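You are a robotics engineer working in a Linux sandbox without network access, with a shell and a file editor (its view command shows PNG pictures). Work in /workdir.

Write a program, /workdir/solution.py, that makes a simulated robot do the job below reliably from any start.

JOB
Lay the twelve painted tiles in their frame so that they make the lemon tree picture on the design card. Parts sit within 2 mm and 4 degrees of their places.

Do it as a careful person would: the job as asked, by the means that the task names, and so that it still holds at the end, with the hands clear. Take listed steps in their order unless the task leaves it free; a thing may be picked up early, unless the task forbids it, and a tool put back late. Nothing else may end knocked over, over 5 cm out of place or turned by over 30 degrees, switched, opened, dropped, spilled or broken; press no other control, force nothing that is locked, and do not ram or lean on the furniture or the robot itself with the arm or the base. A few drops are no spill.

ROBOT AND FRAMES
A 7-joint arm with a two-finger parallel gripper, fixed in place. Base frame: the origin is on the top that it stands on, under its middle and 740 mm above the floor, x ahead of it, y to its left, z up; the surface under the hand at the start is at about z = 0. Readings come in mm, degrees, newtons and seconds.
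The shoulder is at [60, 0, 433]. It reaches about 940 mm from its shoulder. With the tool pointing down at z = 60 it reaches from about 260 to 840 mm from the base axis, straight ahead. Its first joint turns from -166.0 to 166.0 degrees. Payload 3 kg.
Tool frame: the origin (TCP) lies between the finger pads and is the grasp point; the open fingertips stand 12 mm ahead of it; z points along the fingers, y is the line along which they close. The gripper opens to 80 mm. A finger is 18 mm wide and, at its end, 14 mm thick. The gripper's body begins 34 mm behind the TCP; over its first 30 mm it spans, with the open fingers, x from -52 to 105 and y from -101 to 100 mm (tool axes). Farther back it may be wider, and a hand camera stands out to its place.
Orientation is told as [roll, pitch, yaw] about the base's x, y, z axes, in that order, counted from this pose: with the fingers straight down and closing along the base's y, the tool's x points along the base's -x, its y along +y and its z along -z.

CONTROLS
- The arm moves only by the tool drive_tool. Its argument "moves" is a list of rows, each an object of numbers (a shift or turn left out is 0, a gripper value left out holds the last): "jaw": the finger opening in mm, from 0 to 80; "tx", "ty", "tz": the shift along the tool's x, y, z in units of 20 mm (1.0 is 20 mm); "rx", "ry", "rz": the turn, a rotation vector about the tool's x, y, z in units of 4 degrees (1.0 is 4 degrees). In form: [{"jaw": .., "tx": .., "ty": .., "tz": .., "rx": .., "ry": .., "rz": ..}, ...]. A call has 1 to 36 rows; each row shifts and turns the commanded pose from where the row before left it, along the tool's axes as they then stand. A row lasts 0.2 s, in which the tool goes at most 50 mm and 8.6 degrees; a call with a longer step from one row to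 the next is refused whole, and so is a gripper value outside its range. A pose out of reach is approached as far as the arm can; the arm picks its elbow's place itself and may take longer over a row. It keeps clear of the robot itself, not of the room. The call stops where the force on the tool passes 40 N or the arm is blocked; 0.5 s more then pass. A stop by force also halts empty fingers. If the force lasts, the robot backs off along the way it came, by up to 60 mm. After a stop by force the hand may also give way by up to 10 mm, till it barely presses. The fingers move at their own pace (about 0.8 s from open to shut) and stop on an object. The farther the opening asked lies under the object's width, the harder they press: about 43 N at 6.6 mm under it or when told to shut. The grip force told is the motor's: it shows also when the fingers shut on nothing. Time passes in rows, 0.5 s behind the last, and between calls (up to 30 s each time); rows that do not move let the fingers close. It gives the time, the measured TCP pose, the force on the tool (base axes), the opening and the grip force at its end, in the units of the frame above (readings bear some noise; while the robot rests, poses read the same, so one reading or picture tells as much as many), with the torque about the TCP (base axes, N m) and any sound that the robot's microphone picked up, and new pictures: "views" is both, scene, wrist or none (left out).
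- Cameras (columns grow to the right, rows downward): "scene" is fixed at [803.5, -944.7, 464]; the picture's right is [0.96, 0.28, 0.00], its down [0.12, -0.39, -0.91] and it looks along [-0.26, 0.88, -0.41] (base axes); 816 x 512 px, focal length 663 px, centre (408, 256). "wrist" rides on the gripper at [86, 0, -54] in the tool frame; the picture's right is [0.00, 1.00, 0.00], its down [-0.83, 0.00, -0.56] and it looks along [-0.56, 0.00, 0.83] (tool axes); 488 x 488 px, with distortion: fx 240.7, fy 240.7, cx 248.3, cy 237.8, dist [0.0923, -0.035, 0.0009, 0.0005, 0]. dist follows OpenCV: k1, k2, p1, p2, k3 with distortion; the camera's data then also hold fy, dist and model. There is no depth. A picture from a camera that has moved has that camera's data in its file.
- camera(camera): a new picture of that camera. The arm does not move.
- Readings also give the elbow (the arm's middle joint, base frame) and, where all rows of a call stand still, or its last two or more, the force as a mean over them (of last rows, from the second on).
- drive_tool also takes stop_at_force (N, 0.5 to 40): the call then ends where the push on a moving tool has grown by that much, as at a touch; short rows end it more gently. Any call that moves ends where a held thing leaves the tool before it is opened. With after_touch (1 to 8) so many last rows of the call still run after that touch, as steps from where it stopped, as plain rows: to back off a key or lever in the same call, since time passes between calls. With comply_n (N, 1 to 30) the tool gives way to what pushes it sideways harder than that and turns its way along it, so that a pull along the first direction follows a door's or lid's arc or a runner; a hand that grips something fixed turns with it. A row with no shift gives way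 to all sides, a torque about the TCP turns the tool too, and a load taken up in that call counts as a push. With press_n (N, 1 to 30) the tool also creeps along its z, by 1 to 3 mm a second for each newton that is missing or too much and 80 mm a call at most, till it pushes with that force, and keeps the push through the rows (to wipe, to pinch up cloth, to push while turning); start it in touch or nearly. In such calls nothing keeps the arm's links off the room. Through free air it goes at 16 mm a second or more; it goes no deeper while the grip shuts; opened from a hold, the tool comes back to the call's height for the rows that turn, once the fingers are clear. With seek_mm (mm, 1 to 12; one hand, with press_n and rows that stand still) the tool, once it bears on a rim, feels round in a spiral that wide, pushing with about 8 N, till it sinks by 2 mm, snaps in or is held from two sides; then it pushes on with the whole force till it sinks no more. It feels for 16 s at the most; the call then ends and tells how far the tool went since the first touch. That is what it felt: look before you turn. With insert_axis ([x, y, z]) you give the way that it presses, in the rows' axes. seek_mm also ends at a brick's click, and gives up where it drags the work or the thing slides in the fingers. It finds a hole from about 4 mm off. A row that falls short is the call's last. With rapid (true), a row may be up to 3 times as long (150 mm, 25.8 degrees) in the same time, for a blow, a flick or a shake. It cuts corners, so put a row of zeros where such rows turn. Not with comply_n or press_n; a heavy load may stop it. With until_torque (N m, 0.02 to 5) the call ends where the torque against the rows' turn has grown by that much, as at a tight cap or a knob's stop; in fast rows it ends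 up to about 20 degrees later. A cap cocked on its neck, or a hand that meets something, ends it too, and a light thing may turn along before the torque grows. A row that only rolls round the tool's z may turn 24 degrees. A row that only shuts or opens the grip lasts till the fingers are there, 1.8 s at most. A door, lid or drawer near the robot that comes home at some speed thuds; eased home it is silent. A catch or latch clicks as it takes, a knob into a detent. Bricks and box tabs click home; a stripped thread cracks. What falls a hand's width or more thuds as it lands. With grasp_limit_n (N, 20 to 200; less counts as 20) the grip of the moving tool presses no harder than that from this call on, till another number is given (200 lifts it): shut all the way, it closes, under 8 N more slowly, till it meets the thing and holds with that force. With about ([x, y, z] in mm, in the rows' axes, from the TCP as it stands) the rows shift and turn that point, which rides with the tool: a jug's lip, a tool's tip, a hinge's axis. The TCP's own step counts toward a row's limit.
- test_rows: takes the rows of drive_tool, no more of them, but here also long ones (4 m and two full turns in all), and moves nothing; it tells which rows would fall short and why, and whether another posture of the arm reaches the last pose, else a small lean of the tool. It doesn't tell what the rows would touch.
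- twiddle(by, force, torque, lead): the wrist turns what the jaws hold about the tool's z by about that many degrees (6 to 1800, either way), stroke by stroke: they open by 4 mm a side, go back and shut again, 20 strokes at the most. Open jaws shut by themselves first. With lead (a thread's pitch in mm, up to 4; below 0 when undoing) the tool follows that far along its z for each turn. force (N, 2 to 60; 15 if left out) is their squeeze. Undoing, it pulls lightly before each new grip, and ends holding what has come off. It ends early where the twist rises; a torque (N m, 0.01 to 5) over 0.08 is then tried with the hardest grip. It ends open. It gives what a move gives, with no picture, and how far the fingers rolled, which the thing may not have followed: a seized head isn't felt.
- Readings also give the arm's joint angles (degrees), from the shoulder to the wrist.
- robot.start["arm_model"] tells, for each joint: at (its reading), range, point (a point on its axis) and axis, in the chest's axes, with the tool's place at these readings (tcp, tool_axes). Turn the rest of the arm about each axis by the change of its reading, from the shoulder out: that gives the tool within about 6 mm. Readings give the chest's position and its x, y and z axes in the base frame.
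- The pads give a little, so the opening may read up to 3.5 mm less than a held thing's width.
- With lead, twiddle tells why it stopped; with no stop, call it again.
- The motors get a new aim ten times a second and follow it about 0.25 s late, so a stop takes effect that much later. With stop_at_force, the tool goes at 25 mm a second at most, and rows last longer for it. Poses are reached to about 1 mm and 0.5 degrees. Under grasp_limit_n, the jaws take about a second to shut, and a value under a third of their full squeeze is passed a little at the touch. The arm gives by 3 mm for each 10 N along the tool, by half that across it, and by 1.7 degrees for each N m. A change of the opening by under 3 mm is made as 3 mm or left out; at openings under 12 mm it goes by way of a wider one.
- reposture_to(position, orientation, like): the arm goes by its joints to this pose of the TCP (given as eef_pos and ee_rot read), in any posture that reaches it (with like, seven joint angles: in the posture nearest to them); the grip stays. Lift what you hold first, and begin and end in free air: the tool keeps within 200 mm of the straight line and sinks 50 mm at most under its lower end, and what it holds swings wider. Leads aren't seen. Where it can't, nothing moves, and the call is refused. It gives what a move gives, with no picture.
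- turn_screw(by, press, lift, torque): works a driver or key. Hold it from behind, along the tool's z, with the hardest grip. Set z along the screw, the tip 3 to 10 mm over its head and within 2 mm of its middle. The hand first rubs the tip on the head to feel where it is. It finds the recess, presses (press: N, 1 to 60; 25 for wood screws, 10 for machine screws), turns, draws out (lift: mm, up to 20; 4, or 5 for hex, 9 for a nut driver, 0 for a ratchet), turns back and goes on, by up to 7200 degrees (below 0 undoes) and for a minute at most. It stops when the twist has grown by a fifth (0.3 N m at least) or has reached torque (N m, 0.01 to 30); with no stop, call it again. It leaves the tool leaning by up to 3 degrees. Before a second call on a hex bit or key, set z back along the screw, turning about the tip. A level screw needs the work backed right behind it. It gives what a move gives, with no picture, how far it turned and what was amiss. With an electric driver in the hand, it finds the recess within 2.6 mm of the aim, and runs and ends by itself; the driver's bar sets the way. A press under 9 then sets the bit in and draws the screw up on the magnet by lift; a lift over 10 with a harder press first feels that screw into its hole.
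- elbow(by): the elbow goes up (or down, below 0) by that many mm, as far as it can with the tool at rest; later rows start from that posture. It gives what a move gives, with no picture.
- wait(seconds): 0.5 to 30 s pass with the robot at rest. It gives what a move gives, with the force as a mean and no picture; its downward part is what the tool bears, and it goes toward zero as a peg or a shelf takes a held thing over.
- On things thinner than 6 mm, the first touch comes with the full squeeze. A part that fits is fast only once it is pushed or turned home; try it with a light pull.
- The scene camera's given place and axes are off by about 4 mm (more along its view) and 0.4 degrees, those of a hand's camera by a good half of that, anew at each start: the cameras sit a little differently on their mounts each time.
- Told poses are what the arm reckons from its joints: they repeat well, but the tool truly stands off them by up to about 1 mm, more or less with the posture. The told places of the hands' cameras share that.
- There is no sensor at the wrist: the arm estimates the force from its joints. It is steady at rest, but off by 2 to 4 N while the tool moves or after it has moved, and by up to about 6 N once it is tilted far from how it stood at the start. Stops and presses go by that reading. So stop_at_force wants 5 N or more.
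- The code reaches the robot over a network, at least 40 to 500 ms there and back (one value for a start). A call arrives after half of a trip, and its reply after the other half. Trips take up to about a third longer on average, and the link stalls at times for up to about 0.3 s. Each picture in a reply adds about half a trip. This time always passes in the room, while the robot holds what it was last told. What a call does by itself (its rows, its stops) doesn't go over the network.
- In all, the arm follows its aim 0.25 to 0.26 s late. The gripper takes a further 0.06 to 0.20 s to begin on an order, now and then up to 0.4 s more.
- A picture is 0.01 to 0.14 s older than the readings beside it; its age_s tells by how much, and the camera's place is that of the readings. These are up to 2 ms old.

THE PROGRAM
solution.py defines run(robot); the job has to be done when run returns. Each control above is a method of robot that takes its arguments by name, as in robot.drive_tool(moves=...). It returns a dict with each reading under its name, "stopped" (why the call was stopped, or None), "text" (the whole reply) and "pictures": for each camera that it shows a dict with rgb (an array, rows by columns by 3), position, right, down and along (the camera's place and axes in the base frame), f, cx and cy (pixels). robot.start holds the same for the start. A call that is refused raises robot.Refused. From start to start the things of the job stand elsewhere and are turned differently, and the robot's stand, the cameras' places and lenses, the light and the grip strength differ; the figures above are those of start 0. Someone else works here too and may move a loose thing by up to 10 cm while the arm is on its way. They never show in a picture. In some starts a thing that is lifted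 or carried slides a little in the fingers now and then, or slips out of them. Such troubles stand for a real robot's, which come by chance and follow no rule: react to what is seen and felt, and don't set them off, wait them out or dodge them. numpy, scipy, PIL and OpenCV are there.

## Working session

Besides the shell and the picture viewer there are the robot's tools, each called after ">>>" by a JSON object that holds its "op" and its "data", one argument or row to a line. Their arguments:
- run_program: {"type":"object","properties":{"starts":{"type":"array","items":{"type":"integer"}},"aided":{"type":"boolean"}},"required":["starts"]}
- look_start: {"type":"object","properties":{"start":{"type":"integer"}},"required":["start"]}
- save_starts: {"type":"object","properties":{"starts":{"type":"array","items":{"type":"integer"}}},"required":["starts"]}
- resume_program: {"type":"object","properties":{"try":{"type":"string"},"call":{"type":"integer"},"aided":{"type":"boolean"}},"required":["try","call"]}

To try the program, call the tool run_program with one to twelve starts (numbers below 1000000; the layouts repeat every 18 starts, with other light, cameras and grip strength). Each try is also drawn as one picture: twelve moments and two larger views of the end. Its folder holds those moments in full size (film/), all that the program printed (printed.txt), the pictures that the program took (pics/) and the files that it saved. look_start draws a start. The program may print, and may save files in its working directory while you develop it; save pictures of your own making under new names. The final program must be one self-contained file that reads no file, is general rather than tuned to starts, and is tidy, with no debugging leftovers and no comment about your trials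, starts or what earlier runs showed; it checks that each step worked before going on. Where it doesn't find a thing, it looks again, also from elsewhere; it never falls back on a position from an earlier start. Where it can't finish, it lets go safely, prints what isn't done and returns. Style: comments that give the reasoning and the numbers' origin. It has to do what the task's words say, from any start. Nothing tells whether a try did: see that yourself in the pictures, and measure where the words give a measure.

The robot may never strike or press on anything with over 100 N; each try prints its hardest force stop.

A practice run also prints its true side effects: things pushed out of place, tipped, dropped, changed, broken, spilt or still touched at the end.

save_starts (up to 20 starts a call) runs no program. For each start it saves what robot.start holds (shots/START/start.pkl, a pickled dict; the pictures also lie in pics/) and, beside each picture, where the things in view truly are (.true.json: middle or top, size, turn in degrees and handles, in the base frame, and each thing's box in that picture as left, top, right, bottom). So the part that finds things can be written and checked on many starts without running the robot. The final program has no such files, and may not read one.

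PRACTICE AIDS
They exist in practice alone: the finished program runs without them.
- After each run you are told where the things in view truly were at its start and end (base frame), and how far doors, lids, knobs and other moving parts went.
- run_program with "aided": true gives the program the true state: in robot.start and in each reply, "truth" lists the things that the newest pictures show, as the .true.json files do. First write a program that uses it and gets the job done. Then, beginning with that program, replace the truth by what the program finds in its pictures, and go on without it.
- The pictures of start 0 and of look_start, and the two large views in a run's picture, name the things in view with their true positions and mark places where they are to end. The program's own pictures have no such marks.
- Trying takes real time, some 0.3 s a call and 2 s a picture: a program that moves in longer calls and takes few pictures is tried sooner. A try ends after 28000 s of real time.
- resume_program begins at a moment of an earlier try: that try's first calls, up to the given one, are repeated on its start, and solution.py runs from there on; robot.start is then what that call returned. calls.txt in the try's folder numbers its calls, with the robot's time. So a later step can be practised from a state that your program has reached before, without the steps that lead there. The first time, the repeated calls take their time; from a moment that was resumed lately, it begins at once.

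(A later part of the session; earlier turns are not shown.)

```bash
cd /workdir; ls; wc -l src/*; cat build.sh; cat src/a_head.py src/b_vision.py
```

```text
build.sh
dev
pics
runs
shots
solution.py
src
src_bak1
src_bak2
src_bak3
start0
  172 src/a_head.py
  509 src/b_vision.py
  317 src/c_arm.py
  222 src/d_plan.py
  534 src/e_job.py
  109 src/z_debug.py
 1863 total
#!/bin/sh
cd /workdir
cat src/a_head.py src/b_vision.py src/c_arm.py src/d_plan.py src/e_job.py > dev/lib.py
if [ "$1" = dbg ]; then cat dev/lib.py src/z_debug.py | sed "s/^DROP = 0.0/DROP = ${2:-0.0}/; s/^SEED = 0/SEED = ${3:-0}/; s/^FLIP = 0.0/FLIP = ${4:-0.0}/; s/^MOVE = 0.0/MOVE = ${5:-0.0}/" > solution.py; else cp dev/lib.py solution.py; fi
python3 -m pyflakes dev/lib.py 2>/dev/null; python3 -c "import ast;ast.parse(open('/workdir/solution.py').read())"
"""Lay twelve painted tiles in their frame as the design card shows them.

The picture is read off the card with the hand camera and cut into twelve cells. The cells
tell which tile is which and which way up it lies. A tile is taken by the top few millimetres
of its sides, so that it is already in its pocket when the fingertips come level with its
neighbours. One picture over the pocket measures both the held tile and the frame, so the
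camera's and the arm's errors cancel. Each tile is looked at again once it is let go.

Lengths are in mm, angles in degrees. A pose is [x, y, z, roll, pitch, yaw] in the base frame.
The hand's own axes have z up when the fingers point down; its camera is then on the -x side.
"""
import collections
import contextlib
import copy
import itertools

import cv2
import numpy as np
from scipy.spatial.transform import Rotation

# Tiles, measured in hand camera pictures. Their pose is that of the middle of the painted face.
TILE = 54.0
TILE_THICK = 12.7           # they differ a little, from 12.0 to 13.4

# The frame. Its pose is that of the middle of the lattice's top. The widths come from
# hand camera pictures, the heights from touching floor, ribs and rim with a fingertip.
COLUMNS, ROWS = 4, 3
PITCH = 58.0
POCKET = 55.5               # so a tile has 0.75 mm of play to each side
LINING = (238.0, 180.0)     # the grey lattice, out to the wooden rim
FRAME = (266.0, 208.0)
FLOOR_Z, RIB_Z, RIM_Z = 12.0, 18.0, 20.0
SEATED_Z = FLOOR_Z + TILE_THICK
CELLS = range(COLUMNS * ROWS)   # numbered row by row from the picture's top left
FACE_DOWN = -1                  # stands for the cell of a tile that has fallen on its face

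# The card, measured in hand camera pictures. Its pose is that of the middle of its picture.
CARD_LEAN = 60.0
CARD_MIDDLE_Z = 126.5
CARD_CELL = 82.8
CARD_BORDER = 9.4           # width of the picture's blue border
CARD_WIDTH, CARD_DEPTH, CARD_HEIGHT = 360.0, 193.0, 265.0

# The hand, from the robot's description.
TIP = 12.0                  # fingertips under the TCP
CAMERA = np.array([-86.0, 0.0, 54.0])
CAMERA_LEAN = 34.0          # with the hand pitched by this the camera looks straight down
TOOL_AXES = np.diag([-1.0, 1.0, -1.0])      # the tool's axes in the hand's
SHOULDER = np.array([60.0, 0.0, 433.0])
UP = np.array([0.0, 0.0, 1.0])


# ---------------------------------------------------------------------------------------------
# Poses and fitting
# ---------------------------------------------------------------------------------------------

def level(x, y, z, yaw):
    return np.array([x, y, z, 0.0, 0.0, yaw])


def axes(pose):
    """The axes of one pose or of many, as matrix columns."""
    return Rotation.from_euler("xyz", np.asarray(pose, float)[..., 3:], degrees=True).as_matrix()


def to_base(pose, points):
    return np.asarray(points, float) @ axes(pose).T + pose[:3]


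def to_local(pose, points):
    return (np.asarray(points, float) - pose[:3]) @ axes(pose)


def wrap(angle, period=360.0):
    return (angle + period / 2) % period - period / 2


def pose_of(position, matrix, yaw_near=0.0):
    angles = Rotation.from_matrix(matrix).as_euler("xyz", degrees=True)
    angles[..., 2] = yaw_near + wrap(angles[..., 2] - yaw_near)
    return np.concatenate([position, angles], -1)


def spin(vector):
    return Rotation.from_rotvec(vector, degrees=True)


def leaning(position, lean, yaw):
    """Poses that are turned by yaw and then leant by a rotation vector in the base's axes."""
    return pose_of(position, (spin(lean) * spin(np.multiply.outer(yaw, UP))).as_matrix(), yaw)


def compose(outer, inner):
    """The base pose of something whose pose is given in the axes of outer."""
    return pose_of(to_base(outer, inner[:3]), axes(outer) @ axes(inner), outer[5] + inner[5])


def relative(outer, pose):
    """A base pose told in the axes of outer."""
    return pose_of(to_local(outer, pose[:3]), axes(outer).T @ axes(pose), pose[5] - outer[5])


def inverse(pose):
    return relative(pose, np.zeros(6))


def shifted(pose, by):
    return pose + np.r_[by, 0.0, 0.0, 0.0]


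def raised(pose, by):
    return shifted(pose, UP * by)


def heading(yaw):
    angle = np.radians(yaw)
    return np.stack([np.cos(angle), np.sin(angle), np.zeros_like(angle)], -1)


def bearing(point):
    """The direction in which the arm reaches for a point."""
    point = np.asarray(point)
    return np.degrees(np.arctan2(point[..., 1], point[..., 0] - SHOULDER[0]))


def apart(a, b):
    return float(np.hypot(a[0] - b[0], a[1] - b[1]))


def slope(pose):
    return np.degrees(np.arccos(np.clip(axes(pose)[..., 2, 2], -1.0, 1.0)))


def corners(low, high):
    return np.array(list(itertools.product(*zip(low, high))), float)


def grid(width, height, step):
    """Points of a centred rectangle in the xy plane, laid out like the pixels of a picture."""
    nx, ny = round(width / step), round(height / step)
    x, y = np.meshgrid((np.arange(nx) - (nx - 1) / 2) * step, ((ny - 1) / 2 - np.arange(ny)) * step)
    return np.stack([x, y, np.zeros_like(x)], -1)


def cell_middle(cell, pitch=PITCH):
    row, column = divmod(cell, COLUMNS)
    return np.array([column - (COLUMNS - 1) / 2, (ROWS - 1) / 2 - row, 0.0]) * pitch


def fit(residuals, start, spread, expected=None, rounds=6, step=0.2):
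    """Gauss-Newton fit of residuals that are scaled to about 1, with outliers weighed down.

    Each parameter is drawn to its expected value as if that were known within its spread;
    a spread of 0 holds it where it is.
    """
    x = np.array(start, float)
    expected = x.copy() if expected is None else np.asarray(expected, float)
    spread = np.asarray(spread, float)
    free = np.flatnonzero(spread)
    pull = 1.0 / spread[free] ** 2
    for _ in range(rounds):
        error = residuals(x)
        slopes = np.stack([residuals(x + step * np.eye(len(x))[i]) - error for i in free], 1) / step
        weighed = slopes / (1.0 + (error[:, None] / 2.0) ** 2)
        change = np.linalg.solve(weighed.T @ slopes + np.diag(pull),
                                 -weighed.T @ error - pull * (x - expected)[free])
        x[free] += change
        if np.abs(change).max() < 0.02:
            break
    return x


# ---------------------------------------------------------------------------------------------
# Pictures
# ---------------------------------------------------------------------------------------------

FAR_OFF = 3000.0    # a pixel position that stands for anything far outside the picture


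def finger_hulls(hand, jaw):
    """Pad and stem of both fingers, each as the corners of a convex piece."""
    half = jaw / 2
    pad = corners((-10, half - 1, -TIP), (10, half + 15, 12))
    stem = np.r_[corners((-10, half + 5, 8), (10, half + 16, 12)),
                 corners((-12, half, 26), (12, half + 28, 40))]
    return [to_base(hand, piece * [1, side, 1]) for piece in (pad, stem) for side in (1, -1)]


def told_place(picture):
    """The camera's pose as the picture tells it, with x to the right, y down and z ahead."""
    return pose_of(picture["position"], np.stack([picture["right"], picture["down"], picture["along"]], 1))


class View:
    """A picture with its camera. The hand's camera is placed by the hand's pose and its mount."""

    def __init__(self, picture, hand=None, mount=None, jaw=None):
        self.rgb = picture["rgb"].astype(np.float32)
        self.lens = picture
        self.hand, self.jaw = hand, jaw
        self.open = np.ones(self.rgb.shape[:2], np.uint8)
        self.place(told_place(picture) if hand is None else compose(hand, mount))
        if hand is not None:    # the hand's body fills the picture's lower edge
            body = self.project(to_base(hand, (-22.0, 0.0, 34.0)))
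            self.open[int(body[1]) - 8:] = 0

    def place(self, camera):
        self.origin, self.axes = camera[:3], axes(camera)

    def project(self, points):
        """Pixels of base points; far outside the picture for points that the lens cannot see."""
        local = (np.asarray(points, float) - self.origin) @ self.axes
        depth = np.maximum(local[..., 2], 1.0)
        x, y = local[..., 0] / depth, local[..., 1] / depth
        r2 = x * x + y * y
        if "dist" in self.lens:
            k1, k2, p1, p2, k3 = self.lens["dist"]
            r2 = np.minimum(r2, 2.2)    # the polynomial folds back beyond the picture's corners
            gain = 1 + r2 * (k1 + r2 * (k2 + r2 * k3))
            x, y = (x * gain + 2 * p1 * x * y + p2 * (r2 + 2 * x * x),
                    y * gain + 2 * p2 * x * y + p1 * (r2 + 2 * y * y))
        pixels = np.stack([self.lens["cx"] + self.lens["f"] * x,
                           self.lens["cy"] + self.lens.get("fy", self.lens["f"]) * y], -1)
        return np.where(local[..., 2:] > 1.0, np.clip(pixels, -FAR_OFF, FAR_OFF), FAR_OFF)

    def ray(self, pixel):
        """Direction through a pixel, without the distortion: good enough for a first guess."""
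        x, y = (np.asarray(pixel) - (self.lens["cx"], self.lens["cy"])) / self.lens["f"]
        return self.axes @ (x, y, 1.0)

    def middle_on_table(self):
        """A point of the table round which a picture from above shows the most."""
        ray = self.ray((self.lens["cx"], self.lens["cy"] - 60.0))
        return self.origin - ray * self.origin[2] / min(ray[2], -0.5)

    def without(self, hulls):
        """A copy of this view that leaves out what convex things hide, and some pixels round them."""
        view = copy.copy(self)
        view.open = self.open.copy()
        for hull in hulls:
            # Corners may lie behind the camera, so take what is in front of it of all lines between them.
            pixels = self.project(np.linspace(hull[:, None], hull[None], 25)).reshape(-1, 2)
            pixels = pixels[np.abs(pixels).max(1) < FAR_OFF]
            if len(pixels):
                border = cv2.convexHull(np.round(pixels).astype(np.int32))
                cv2.fillConvexPoly(view.open, border, 0)
                cv2.polylines(view.open, [border], True, 0, 4)
        return view

    def coarseness(self, point):
        """The width of a pixel at a point, in mm."""
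        return float(np.linalg.norm(point[:3] - self.origin) / self.lens["f"])

    def sample(self, points, image=None):
        """Values of the picture (or an image made of it) at a 2-D array of base points,
        and which of the points are in sight."""
        pixels = self.project(points).astype(np.float32)
        values = cv2.remap(self.rgb if image is None else image, pixels, None, cv2.INTER_LINEAR,
                           borderMode=cv2.BORDER_REPLICATE)
        return values, cv2.remap(self.open, pixels, None, cv2.INTER_NEAREST) > 0


def blur(image, sigma):
    return cv2.GaussianBlur(image, (0, 0), sigma, borderType=cv2.BORDER_REFLECT)


class Edges:
    """Where a picture shows the edges of a flat model.

    Each model point has a normal in the model's xy plane along which a grey image gets brighter,
    or a colour image changes in any way. The steepest rise within reach of the point is taken,
    if it is at least least per mm.
    """

    def __init__(self, view, image, pose, points, normals, reach, least):
        self.view = view
        self.model_normals = normals
        along = np.cross(UP, normals)
        offsets = np.linspace(-reach, reach, 25)
        across = points[:, None] + offsets[:, None] * normals[:, None]
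        strips = [view.sample(to_base(pose, across + t * along[:, None]), image)
                  for t in (-3.0, -1.5, 0.0, 1.5, 3.0)]
        rise = np.gradient(np.mean([values for values, _ in strips], 0), offsets, axis=1)
        rise = cv2.blur(rise, (5, 1), borderType=cv2.BORDER_REPLICATE)
        if rise.ndim == 3:
            rise = np.linalg.norm(rise, axis=2)
        top = np.clip(rise.argmax(1), 1, len(offsets) - 2)
        before, peak, after = (rise[np.arange(len(top)), top + i] for i in (-1, 0, 1))
        self.in_sight = np.all([seen for _, seen in strips], (0, 2))
        self.found = self.in_sight & (peak > least) & (peak >= before) & (peak >= after)
        between = 0.5 * (before - after) / np.minimum(before - 2 * peak + after, -1e-6)
        spot = points + (offsets[top] + between * (offsets[1] - offsets[0]))[:, None] * normals
        self.points = points[self.found]
        self.pixels = view.project(to_base(pose, spot[self.found]))
        tangent = view.project(to_base(pose, (spot + along)[self.found])) - self.pixels
        self.normals = tangent[:, ::-1] * (1, -1) / np.linalg.norm(tangent, axis=1)[:, None]

    def misses(self, pose):
        """How many pixels each found edge lies off the model at this pose."""
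        return ((self.view.project(to_base(pose, self.points)) - self.pixels) * self.normals).sum(1)


def outline(width, height, spacing, short=6.0):
    """Points along the sides of a centred rectangle, short of its corners, and outward normals."""
    points, normals = [], []
    for normal, depth, length in (((1, 0, 0), width, height), ((-1, 0, 0), width, height),
                                  ((0, 1, 0), height, width), ((0, -1, 0), height, width)):
        for t in np.linspace(short - length / 2, length / 2 - short, round(length / spacing)):
            points.append(np.multiply(normal, depth / 2) + t * np.cross(UP, normal))
            normals.append(normal)
    return np.array(points), np.array(normals, float)


# ---------------------------------------------------------------------------------------------
# The card
# ---------------------------------------------------------------------------------------------

def card_pose(x, y, yaw):
    return np.array([x, y, CARD_MIDDLE_Z, CARD_LEAN, 0.0, yaw])


def card_hull(card):
    """The corners of the card and of its prop's foot."""
    front, run = -card[2] / np.tan(np.radians(CARD_LEAN)), CARD_HEIGHT / np.tan(np.radians(CARD_LEAN))
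    return to_base(level(*card[:2], 0.0, card[5]),
                   [(side * CARD_WIDTH / 2, front + y, z) for side in (-1, 1)
                    for y, z in ((0.0, 0.0), (run, CARD_HEIGHT), (run, 0.0))])


def fit_card(view, pose, spread):
    """Fit the edges of the blue border. Gives the pose and the share of the border that fits."""
    width, height = COLUMNS * CARD_CELL, ROWS * CARD_CELL
    outer, outward = outline(width, height, 10.0, 16.0)
< truncated lines 358-407 >
...seeing it again where it is expected.
FOUND, STILL_THERE = 0.8, 0.6
# Brightness, red against green, and yellow against blue. Glare is white, so brightness counts half.
CHANNELS = np.array([[0.29, 0.29, 0.29], [0.71, -0.71, 0.0], [0.41, 0.41, -0.82]], np.float32)

# How far a pose may be off a guess: flat on a level surface, or lying anyhow.
FLAT = (10.0, 10.0, 0.0, 0.0, 0.0, 15.0)
ANYHOW = (10.0, 10.0, 12.0, 15.0, 15.0, 15.0)


def read_design(view, card):
    """The twelve faces as the card shows them. A tile lacks the part of its cell in the joint."""
    faces = [view.sample(to_base(card, FACE * CARD_CELL / PITCH + cell_middle(cell, CARD_CELL)))
             for cell in CELLS]
    return [face for face, _ in faces], min(seen.mean() for _, seen in faces)


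def pattern(face, seen, grain):
    """A face's detail at the scale of grain (mm), freed of its lighting and scaled to unit size."""
    weight = seen.astype(np.float32)

    def smooth(image, sigma):
        total = blur(image * weight[..., None], sigma / FACE_STEP).reshape(image.shape)
        return total / (blur(weight, sigma / FACE_STEP)[..., None] + 1e-4)

    colour = face @ CHANNELS.T
    detail = smooth(colour, grain) - smooth(colour, 4 * grain)
    # Shadow and glare weaken parts of a face, so the contrast is evened out.
    power = smooth(np.mean(detail ** 2, -1, keepdims=True), 5.0)
    detail = (detail / np.sqrt(power + 0.3 * power[seen].mean() + 1e-6))[::2, ::2][seen[::2, ::2]]
    return detail.ravel() / (np.sqrt(np.mean(detail ** 2)) + 1e-6)


def tile_hull(tile, depth=TILE_THICK):
    return to_base(tile, corners((-TILE / 2, -TILE / 2, -depth), (TILE / 2, TILE / 2, 0.0)))


def in_sight(view, tile):
    return view.sample(to_base(tile, FACE[::4, ::4]))[1].mean() > 0.7


def fit_face(view, face, pose, spread):
    """Move a tile's pose until its face fits the picture. Gives the pose and the correlation."""
    def look(p):
        return view.sample(to_base(p, FACE))

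    expected, match = pose, 0.0
    for grain in (2.5, np.clip(0.8 * view.coarseness(pose), 1.0, 2.0)):
        seen = look(pose)[1]
        if seen.mean() < 0.5:
            return pose, 0.0
        wanted = pattern(face, seen, grain)
        # Neighbouring samples are not independent, hence the weight well under 1 / noise.
        pose = fit(lambda p: (pattern(look(p)[0], seen, grain) - wanted) / (0.8 * grain),
                   pose, spread, expected, rounds=10, step=0.25)
        match = float(np.mean(pattern(look(pose)[0], seen, grain) * wanted))
        if match < 0.45:
            break
    return pose, match


def fit_outline(view, pose, spread):
    """Refine a tile's pose by its outline, which is truer than the painting (good to 1 mm).

    Also gives the number of outline points that fit.
    """
    points, outward = outline(TILE, TILE, 3.5, 5.0)
    # A side that shows as a thin strip has two edges that cannot be told apart, so it is left out.
    # The paint runs 0.7 mm down a side that shows; elsewhere the rounded edge makes the outline.
    to_camera = to_local(pose, view.origin) - points
    strip = (SEATED_Z - RIB_Z) * (to_camera * outward).sum(1) / to_camera[:, 2]
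    clear = (strip < 0.0) | (strip > 2.0)
    points, outward = (points - np.outer(np.where(strip > 0.0, 0.7, 0.3), UP))[clear], outward[clear]
    expected = pose
    for reach in (1.8, 1.4, 1.2):   # well short of a neighbour's edge, 4 mm away
        edges = Edges(view, view.rgb, pose, points, outward, reach, 8.0)
        if edges.found.sum() < 20:
            return pose, 0
        pose = fit(lambda p: edges.misses(p) / (0.25 * reach), pose, spread, expected, step=0.05)
    return pose, np.sum(np.abs(edges.misses(pose)) < 0.5)


def measure_tile(view, face, guesses, spread, least=STILL_THERE):
    """The pose of the tile with this face if it lies near one of the guesses, else None."""
    poses, best = [], least
    for guess in guesses:
        # The painting alone may put the height 5 mm wrong, so the guess's own height is tried too.
        fits = [fit_face(view, face, guess, freedom) for freedom in sorted({FLAT, spread})]
        match = max(match for _, match in fits)
        if match > best:
            poses, best = [pose for pose, other in fits if other > match - 0.06], match
        if best > 0.93:     # the sun still matches by up to 0.9 when it is a quarter turn off
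            break
    if not poses:
        return None
    if view.coarseness(poses[0]) > 1.0:
        return poses[0]
    return max((fit_outline(view, pose, spread) for pose in poses), key=lambda found: found[1])[0]


def top_view(view, middle, height, size, step):
    """The level plane at a height as seen from straight above, and where it is in sight."""
    points = grid(size, size, step / 2) + (middle[0], middle[1], height)
    image, seen = view.sample(points)
    shape = (len(points) // 2,) * 2
    return (cv2.resize(image, shape, interpolation=cv2.INTER_AREA),
            cv2.resize(seen.astype(np.float32), shape, interpolation=cv2.INTER_AREA) > 0.9)


def turned(image, yaw):
    """A top view with the direction yaw made its right, by a turn about its middle."""
    middle = (len(image) - 1) / 2
    matrix = cv2.getRotationMatrix2D((middle, middle), -float(yaw), 1.0)
    return cv2.warpAffine(image, matrix, image.shape[1::-1], borderMode=cv2.BORDER_REPLICATE)


def window_pose(middle, height, yaw, step, image, window, row, column):
    """The pose of a window whose top left corner is at (row, column) of a turned top view."""
    x = (column + window[1] / 2 - image.shape[1] / 2) * step
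    y = (image.shape[0] / 2 - row - window[0] / 2) * step
    return compose(level(middle[0], middle[1], height, yaw), level(x, y, 0.0, 0.0))


def unit_rows(patches):
    patches = patches - patches.mean((1, 2), keepdims=True)
    rows = patches.reshape(len(patches), -1)
    return rows / (np.linalg.norm(rows, axis=1, keepdims=True) + 1e-6)


def spot_tiles(view, faces, cells, middle, size, height=TILE_THICK):
    """For each of the cells, the few rough poses at which a picture looks most like its tile."""
    count = 12
    step = FACE_SIZE / count
    image, seen = top_view(view, middle, height, size, step)
    image = blur(image, 0.6)
    # Bare wood is of one hue, and every tile has several: only such places are worth trying.
    hue = np.log((image[..., 2] + 20) / (image[..., 0] + 20))
    box = (count - 2, count - 2)
    varied = cv2.blur(hue ** 2, box) - cv2.blur(hue, box) ** 2 > 0.07 ** 2
    worth = (varied & (cv2.blur(seen.astype(np.float32), box) > 0.8)).astype(np.float32)
    small = [blur(cv2.resize(faces[cell], (count, count), interpolation=cv2.INTER_AREA), 0.6)
             for cell in cells]
    wanted = unit_rows(np.array([np.rot90(face, k) for face in small for k in range(4)]))
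    hits = {cell: [] for cell in cells}
    for yaw in np.arange(0.0, 90.0, 10.0):
        windows = np.lib.stride_tricks.sliding_window_view(turned(image, yaw), (count, count, 3))
        inside = turned(worth, yaw)[count // 2:, count // 2:][:len(windows), :len(windows)]
        rows, columns = np.nonzero(inside > 0.5)
        if not len(rows):
            continue
        scores = np.concatenate([unit_rows(windows[rows[i:i + 4000], columns[i:i + 4000], 0]) @ wanted.T
                                 for i in range(0, len(rows), 4000)])
        for index, best in enumerate(scores.argmax(0)):
            pose = window_pose(middle, height, yaw, step, image, (count, count), rows[best], columns[best])
            pose[5] += 90.0 * (index % 4)
            hits[cells[index // 4]].append((scores[best, index], pose))
    spots = {cell: [] for cell in cells}
    for cell in cells:
        for score, pose in sorted(hits[cell], key=lambda hit: -hit[0]):
            known = any(apart(pose, other) < 15 and abs(wrap(pose[5] - other[5])) < 45 for other in spots[cell])
            if score > 0.6 and not known and len(spots[cell]) < 4:
                spots[cell].append(pose)
    return spots


def colour_kinds(image):
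    """How much each pixel looks like the frame's brown rim, its grey lattice and the table."""
    # Log ratios to green hardly change with the light. Measured (red, blue): rim (0.3, -0.35),
    # table (0.2, -0.6), lattice (0, 0), each within about 0.08 in red and 0.2 in blue.
    red, blue = (np.log((image[..., i] + 8) / (image[..., 1] + 8)) for i in (0, 2))
    brown = np.clip((red + 0.3 * blue - 0.07) / 0.08, 0, 1) * (blue < -0.1)
    grey = np.clip((0.3 - np.abs(red) - np.abs(blue)) / 0.15, 0, 1)
    wood = (1 - brown) * (blue < -0.3) * (red > 0.03)
    return np.dstack([brown, grey, wood]).astype(np.float32)


def fit_back(view, clay, pose):
    """Fit a tile's outline to a bright patch in the image clay. Gives the share that fits, and the pose."""
    points, outward = outline(TILE, TILE, 3.5, 5.0)
    expected = pose
    for reach in (9.0, 5.0, 3.0, 3.0):
        edges = Edges(view, clay, pose, points, -outward, reach, 6.0)
        if edges.found.sum() < 20:
            return 0.0, pose
        pose = fit(lambda p: edges.misses(p) / (0.1 * reach), pose, ANYHOW, expected)
    return np.sum(np.abs(edges.misses(pose)) < 1.0) / len(points), pose


def find_back(view, near, size):
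    """The pose of a tile that lies on its face, within a square of this size round near, or None.

    Its back is bare clay. That has the hue of the frame's rim, but is over twice as wide and bright.
    """
    step = 3.0
    brown = colour_kinds(blur(view.rgb, 0.6))[..., 0]
    image, seen = top_view(view, near, SEATED_Z, size, step)
    depth = step * cv2.distanceTransform(np.uint8(seen & (colour_kinds(image)[..., 0] > 0.9)), cv2.DIST_L2, 3)
    count, patches = cv2.connectedComponents(np.uint8(depth > TILE / 3))
    for patch in range(1, count):
        row, column = np.unravel_index((depth * (patches == patch)).argmax(), depth.shape)
        middle = window_pose(near, SEATED_Z, 0.0, step, image, (1, 1), row, column)
        share, pose = max((fit_back(view, brown * view.rgb[..., 0], level(*middle[:3], near[5] + turn))
                           for turn in range(-36, 37, 18)), key=lambda found: found[0])
        if share > 0.65 and 0.0 < pose[2] < 2 * SEATED_Z and view.sample(to_base(pose, FACE), brown)[0].mean() > 0.9:
            return pose
    return None


# ---------------------------------------------------------------------------------------------
# The frame
# ---------------------------------------------------------------------------------------------

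def spot_frame(view, middle, size, filled=()):
    """The rough pose, up to half a turn, at which a picture looks most like the frame.

    Also gives a score, which is 1 for a whole frame in plain sight and near 0 for no frame.
    """
    step = 4.0
    image, seen = top_view(view, middle, RIB_Z, size, step)
    kinds = colour_kinds(image) * seen[..., None]

    def within(points, extent):
        return np.all(np.abs(points[..., :2]) < np.divide(extent, 2), -1)

    points = grid(FRAME[0] + 38, FRAME[1] + 40, 1.0)
    whole, lining = within(points, FRAME), within(points, LINING)
    votes = np.zeros(points.shape, np.float32)
    votes[lining] = np.array([-1.0, 1.0, -1.0]) * 0.35 / lining.sum()
    for cell in filled:     # a tile may show any colour but the table's
        votes[within(points - cell_middle(cell), (PITCH, PITCH))] *= (0, 0, 1)
    votes[whole & ~lining] = np.array([1.0, -1.0, -1.0]) * 0.45 / (whole & ~lining).sum()
    votes[~whole] = np.array([0.0, -1.0, 1.0]) * 0.2 / (~whole).sum()
    votes = cv2.resize(votes, None, fx=1 / step, fy=1 / step, interpolation=cv2.INTER_AREA) * step ** 2

    def attempt(yaw):
        scores = cv2.matchTemplate(turned(kinds, yaw), votes, cv2.TM_CCORR)
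        row, column = np.unravel_index(scores.argmax(), scores.shape)
        return (window_pose(middle, RIB_Z, yaw, step, kinds, votes.shape, row, column),
                float(scores[row, column]))

    rough = max(map(attempt, np.arange(0, 360 if filled else 180, 6)), key=lambda hit: hit[1])[0]
    return max(map(attempt, rough[5] + np.arange(-4, 5)), key=lambda hit: hit[1])


def lattice_edges(view, pose, empty, reach):
    """The rims of the empty pockets: the ribs' tops are brighter than the walls and the floor."""
    points, outward = outline(POCKET, POCKET, 9.0, 8.0)
    return Edges(view, view.rgb.mean(-1), pose,
                 np.concatenate([points + cell_middle(cell) for cell in empty]),
                 np.tile(outward, (len(empty), 1)), reach, 6.0)


def seat_pose(frame, cell):
    return compose(frame, level(*cell_middle(cell)[:2], SEATED_Z - RIB_Z, 0.0))


def measure_frame(view, guess, laid):
    """The frame's pose if it lies within some 6 mm of the guess, else None.

    laid holds the faces of the tiles in it, by cell. Those tiles give its pose to within their
    play, and the rims of the empty pockets then give it to about 0.1 mm.
    """
    guess, spread = level(*guess[:2], RIB_Z, guess[5]), (10.0, 10.0, 0.5, 0.2, 0.2, 3.0)
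    shown = [cell for cell in laid if in_sight(view, seat_pose(guess, cell))]
    tiles = {cell: measure_tile(view, laid[cell], [seat_pose(guess, cell)], FLAT) for cell in shown}
    tiles = {cell: tile for cell, tile in tiles.items() if tile is not None}
    if 2 * len(tiles) < len(shown):
        return None

    def tile_misses(pose):
        return np.ravel([tile_hull(seat_pose(pose, cell))[1::2, :2] - tile_hull(tile)[1::2, :2]
                         for cell, tile in tiles.items()])

    pose = fit(tile_misses, guess, spread) if tiles else guess
    empty, count = [cell for cell in CELLS if cell not in laid], 0
    for reach in ((3.5, 2.0, 1.2) if tiles else (7.0, 4.0, 2.0, 1.2)) if empty else ():
        # Next to a tile so little of a rib shows that only the shortest reach finds its edge.
        bare = view.without(tile_hull(seat_pose(pose, cell), SEATED_Z - RIB_Z) for cell in laid)
        edges = lattice_edges(bare, pose, empty, reach)
        count = edges.found.sum()
        if count >= 6:
            pose = fit(lambda p: np.r_[edges.misses(p) / (0.25 * reach), tile_misses(p)],
                       pose, spread, guess, step=0.05)
    if len(tiles) > 1 or tiles and count >= 6:
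        return pose
    if count < 20:
        return None
    # Edges of every direction have to fit. They would do so one pocket further on too,
    # but there the rim would not be brown.
    fitting = np.zeros(len(edges.found), bool)
    fitting[edges.found] = np.abs(edges.misses(pose)) < 1.0
    sides = [edges.in_sight & (edges.model_normals @ heading(yaw) > 0.5) for yaw in (0, 90, 180, 270)]
    rim, seen = view.sample(to_base(pose, outline(*np.add(FRAME, LINING) / 2, 6.0)[0] + (RIM_Z - RIB_Z) * UP)[None])
    if all(fitting[side].sum() >= 0.4 * side.sum() for side in sides) and fitting.sum() >= 20 \
            and colour_kinds(rim)[seen, 0].sum() > 0.7 * seen.sum():
        return pose
    return None
```

```bash
cd /workdir; sed -n 180,240p src/b_vision.py | head -5; sed -n 118,182p src/b_vision.py; cat dev/t_i.py dev/show.py dev/ed.py
```

```text
    def off_blue(pose):
        pixels, seen = view.sample(to_base(pose, ring)[None], distance)
        return np.where(seen, pixels * view.coarseness(pose), 15.0)[0]

        self.found = self.in_sight & (peak > least) & (peak >= before) & (peak >= after)
        between = 0.5 * (before - after) / np.minimum(before - 2 * peak + after, -1e-6)
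        spot = points + (offsets[top] + between * (offsets[1] - offsets[0]))[:, None] * normals
        self.points = points[self.found]
        self.pixels = view.project(to_base(pose, spot[self.found]))
        tangent = view.project(to_base(pose, (spot + along)[self.found])) - self.pixels
        self.normals = tangent[:, ::-1] * (1, -1) / np.linalg.norm(tangent, axis=1)[:, None]

    def misses(self, pose):
        """How many pixels each found edge lies off the model at this pose."""
        return ((self.view.project(to_base(pose, self.points)) - self.pixels) * self.normals).sum(1)


def outline(width, height, spacing, short=6.0):
    """Points along the sides of a centred rectangle, short of its corners, and outward normals."""
    points, normals = [], []
    for normal, depth, length in (((1, 0, 0), width, height), ((-1, 0, 0), width, height),
                                  ((0, 1, 0), height, width), ((0, -1, 0), height, width)):
        for t in np.linspace(short - length / 2, length / 2 - short, round(length / spacing)):
            points.append(np.multiply(normal, depth / 2) + t * np.cross(UP, normal))
            normals.append(normal)
    return np.array(points), np.array(normals, float)


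# ---------------------------------------------------------------------------------------------
# The card
# ---------------------------------------------------------------------------------------------

def card_pose(x, y, yaw):
    return np.array([x, y, CARD_MIDDLE_Z, CARD_LEAN, 0.0, yaw])


def card_hull(card):
    """The corners of the card and of its prop's foot."""
    front, run = -card[2] / np.tan(np.radians(CARD_LEAN)), CARD_HEIGHT / np.tan(np.radians(CARD_LEAN))
    return to_base(level(*card[:2], 0.0, card[5]),
                   [(side * CARD_WIDTH / 2, front + y, z) for side in (-1, 1)
                    for y, z in ((0.0, 0.0), (run, CARD_HEIGHT), (run, 0.0))])


def fit_card(view, pose, spread):
    """Fit the edges of the blue border. Gives the pose and the share of the border that fits."""
    width, height = COLUMNS * CARD_CELL, ROWS * CARD_CELL
    outer, outward = outline(width, height, 10.0, 16.0)
    points = np.r_[outer + 0.3 * outward, outer - CARD_BORDER * outward]    # 0.3: a printed hairline
    normals = np.r_[outward, -outward]
    red = np.ascontiguousarray(view.rgb[..., 0])    # dark in the border, bright on both sides
    expected = pose
    for reach in (9.0, 5.0, 3.0):
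        edges = Edges(view, red, pose, points, normals, reach, 3.0)
        if edges.found.sum() < 20:
            return pose, 0.0
        pose = fit(lambda p: edges.misses(p) / (reach / 10), pose, spread, expected)
    return pose, np.sum(np.abs(edges.misses(pose)) < 1.5) / len(points)


def find_card(view):
    """The card's pose from its blue border, or None."""
    red, green, blue = np.moveaxis(blur(view.rgb, 0.7), -1, 0)
    mask = ((blue > 1.5 * red + 10) & (blue > 1.15 * green) & (view.open > 0)).astype(np.uint8)
    distance = cv2.distanceTransform(1 - mask, cv2.DIST_L2, 5)
    ring, _ = outline(COLUMNS * CARD_CELL - CARD_BORDER, ROWS * CARD_CELL - CARD_BORDER, 20.0)

    def off_blue(pose):
        pixels, seen = view.sample(to_base(pose, ring)[None], distance)
from show import *
import time
for f in sorted(glob.glob('/workdir/runs/0[12][780]_start*/v*.pkl')):
    run,n=f.split('/')[-2],int(f[-7:-4])
    if run<'017': continue
    v,t,d=load(run,n)
    if d['held'] or t.card is None: continue
    if v.hand[2]<120 and run[:3]!='020': continue
    class J: table=t; held=None
    w=Job.seen_past(J,v,-1)
    truth=t.loose.get(-1)
    p=find_back(w,np.r_[v.middle_on_table(),0,0,0],900.0)
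    vis=truth is not None and in_sight(w,truth)
    if p is not None or vis: print(run[4:],n,p,round(v.coarseness(truth if p is None else p),1), truth[:3] if p is None else '')
import sys,pickle,glob; sys.path.insert(0,'/workdir/dev')
from lib import *
from PIL import Image
np.set_printoptions(precision=1, suppress=True, linewidth=200)
def load(run,n):
    d=pickle.load(open(glob.glob(f'/workdir/runs/{run}*')[0]+f'/v{n:03d}.pkl','rb')); t=Table(); t.__dict__.update(d['table'])
    return View(d['pic'],d['hand'],d['mount'],d['jaw']),t,d
def sheet(ims,cols=3):
    while len(ims)%cols: ims.append(ims[0]*0)
    Image.fromarray(np.vstack([np.hstack(ims[i:i+cols]) for i in range(0,len(ims),cols)]).astype(np.uint8)).save('/workdir/dev/t.png')
if __name__=='__main__':
    ims=[];run=None
    for a in sys.argv[1:]:
        if '_' in a: run=a; continue
        im=load(run,int(a))[2]['pic']['rgb'][:440].copy(); cv2.putText(im,f'{run} {a}',(4,14),0,0.5,(255,255,255),1); ims.append(im)
    sheet(ims,min(3,len(ims)))
def sub(path, old, new):
    path = '/workdir/src/' + path
    s = open(path).read()
    assert s.count(old) == 1, (path, old, s.count(old))
    open(path, 'w').write(s.replace(old, new))
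def span(path, first, last, new):
    """replace from first up to (not including) last"""
    path = '/workdir/src/' + path
    s = open(path).read()
    assert s.count(first) == 1, (path, first, s.count(first))
    a = s.index(first); b = s.index(last, a + 1) if last else len(s)
    open(path, 'w').write(s[:a] + new + s[b:])
```

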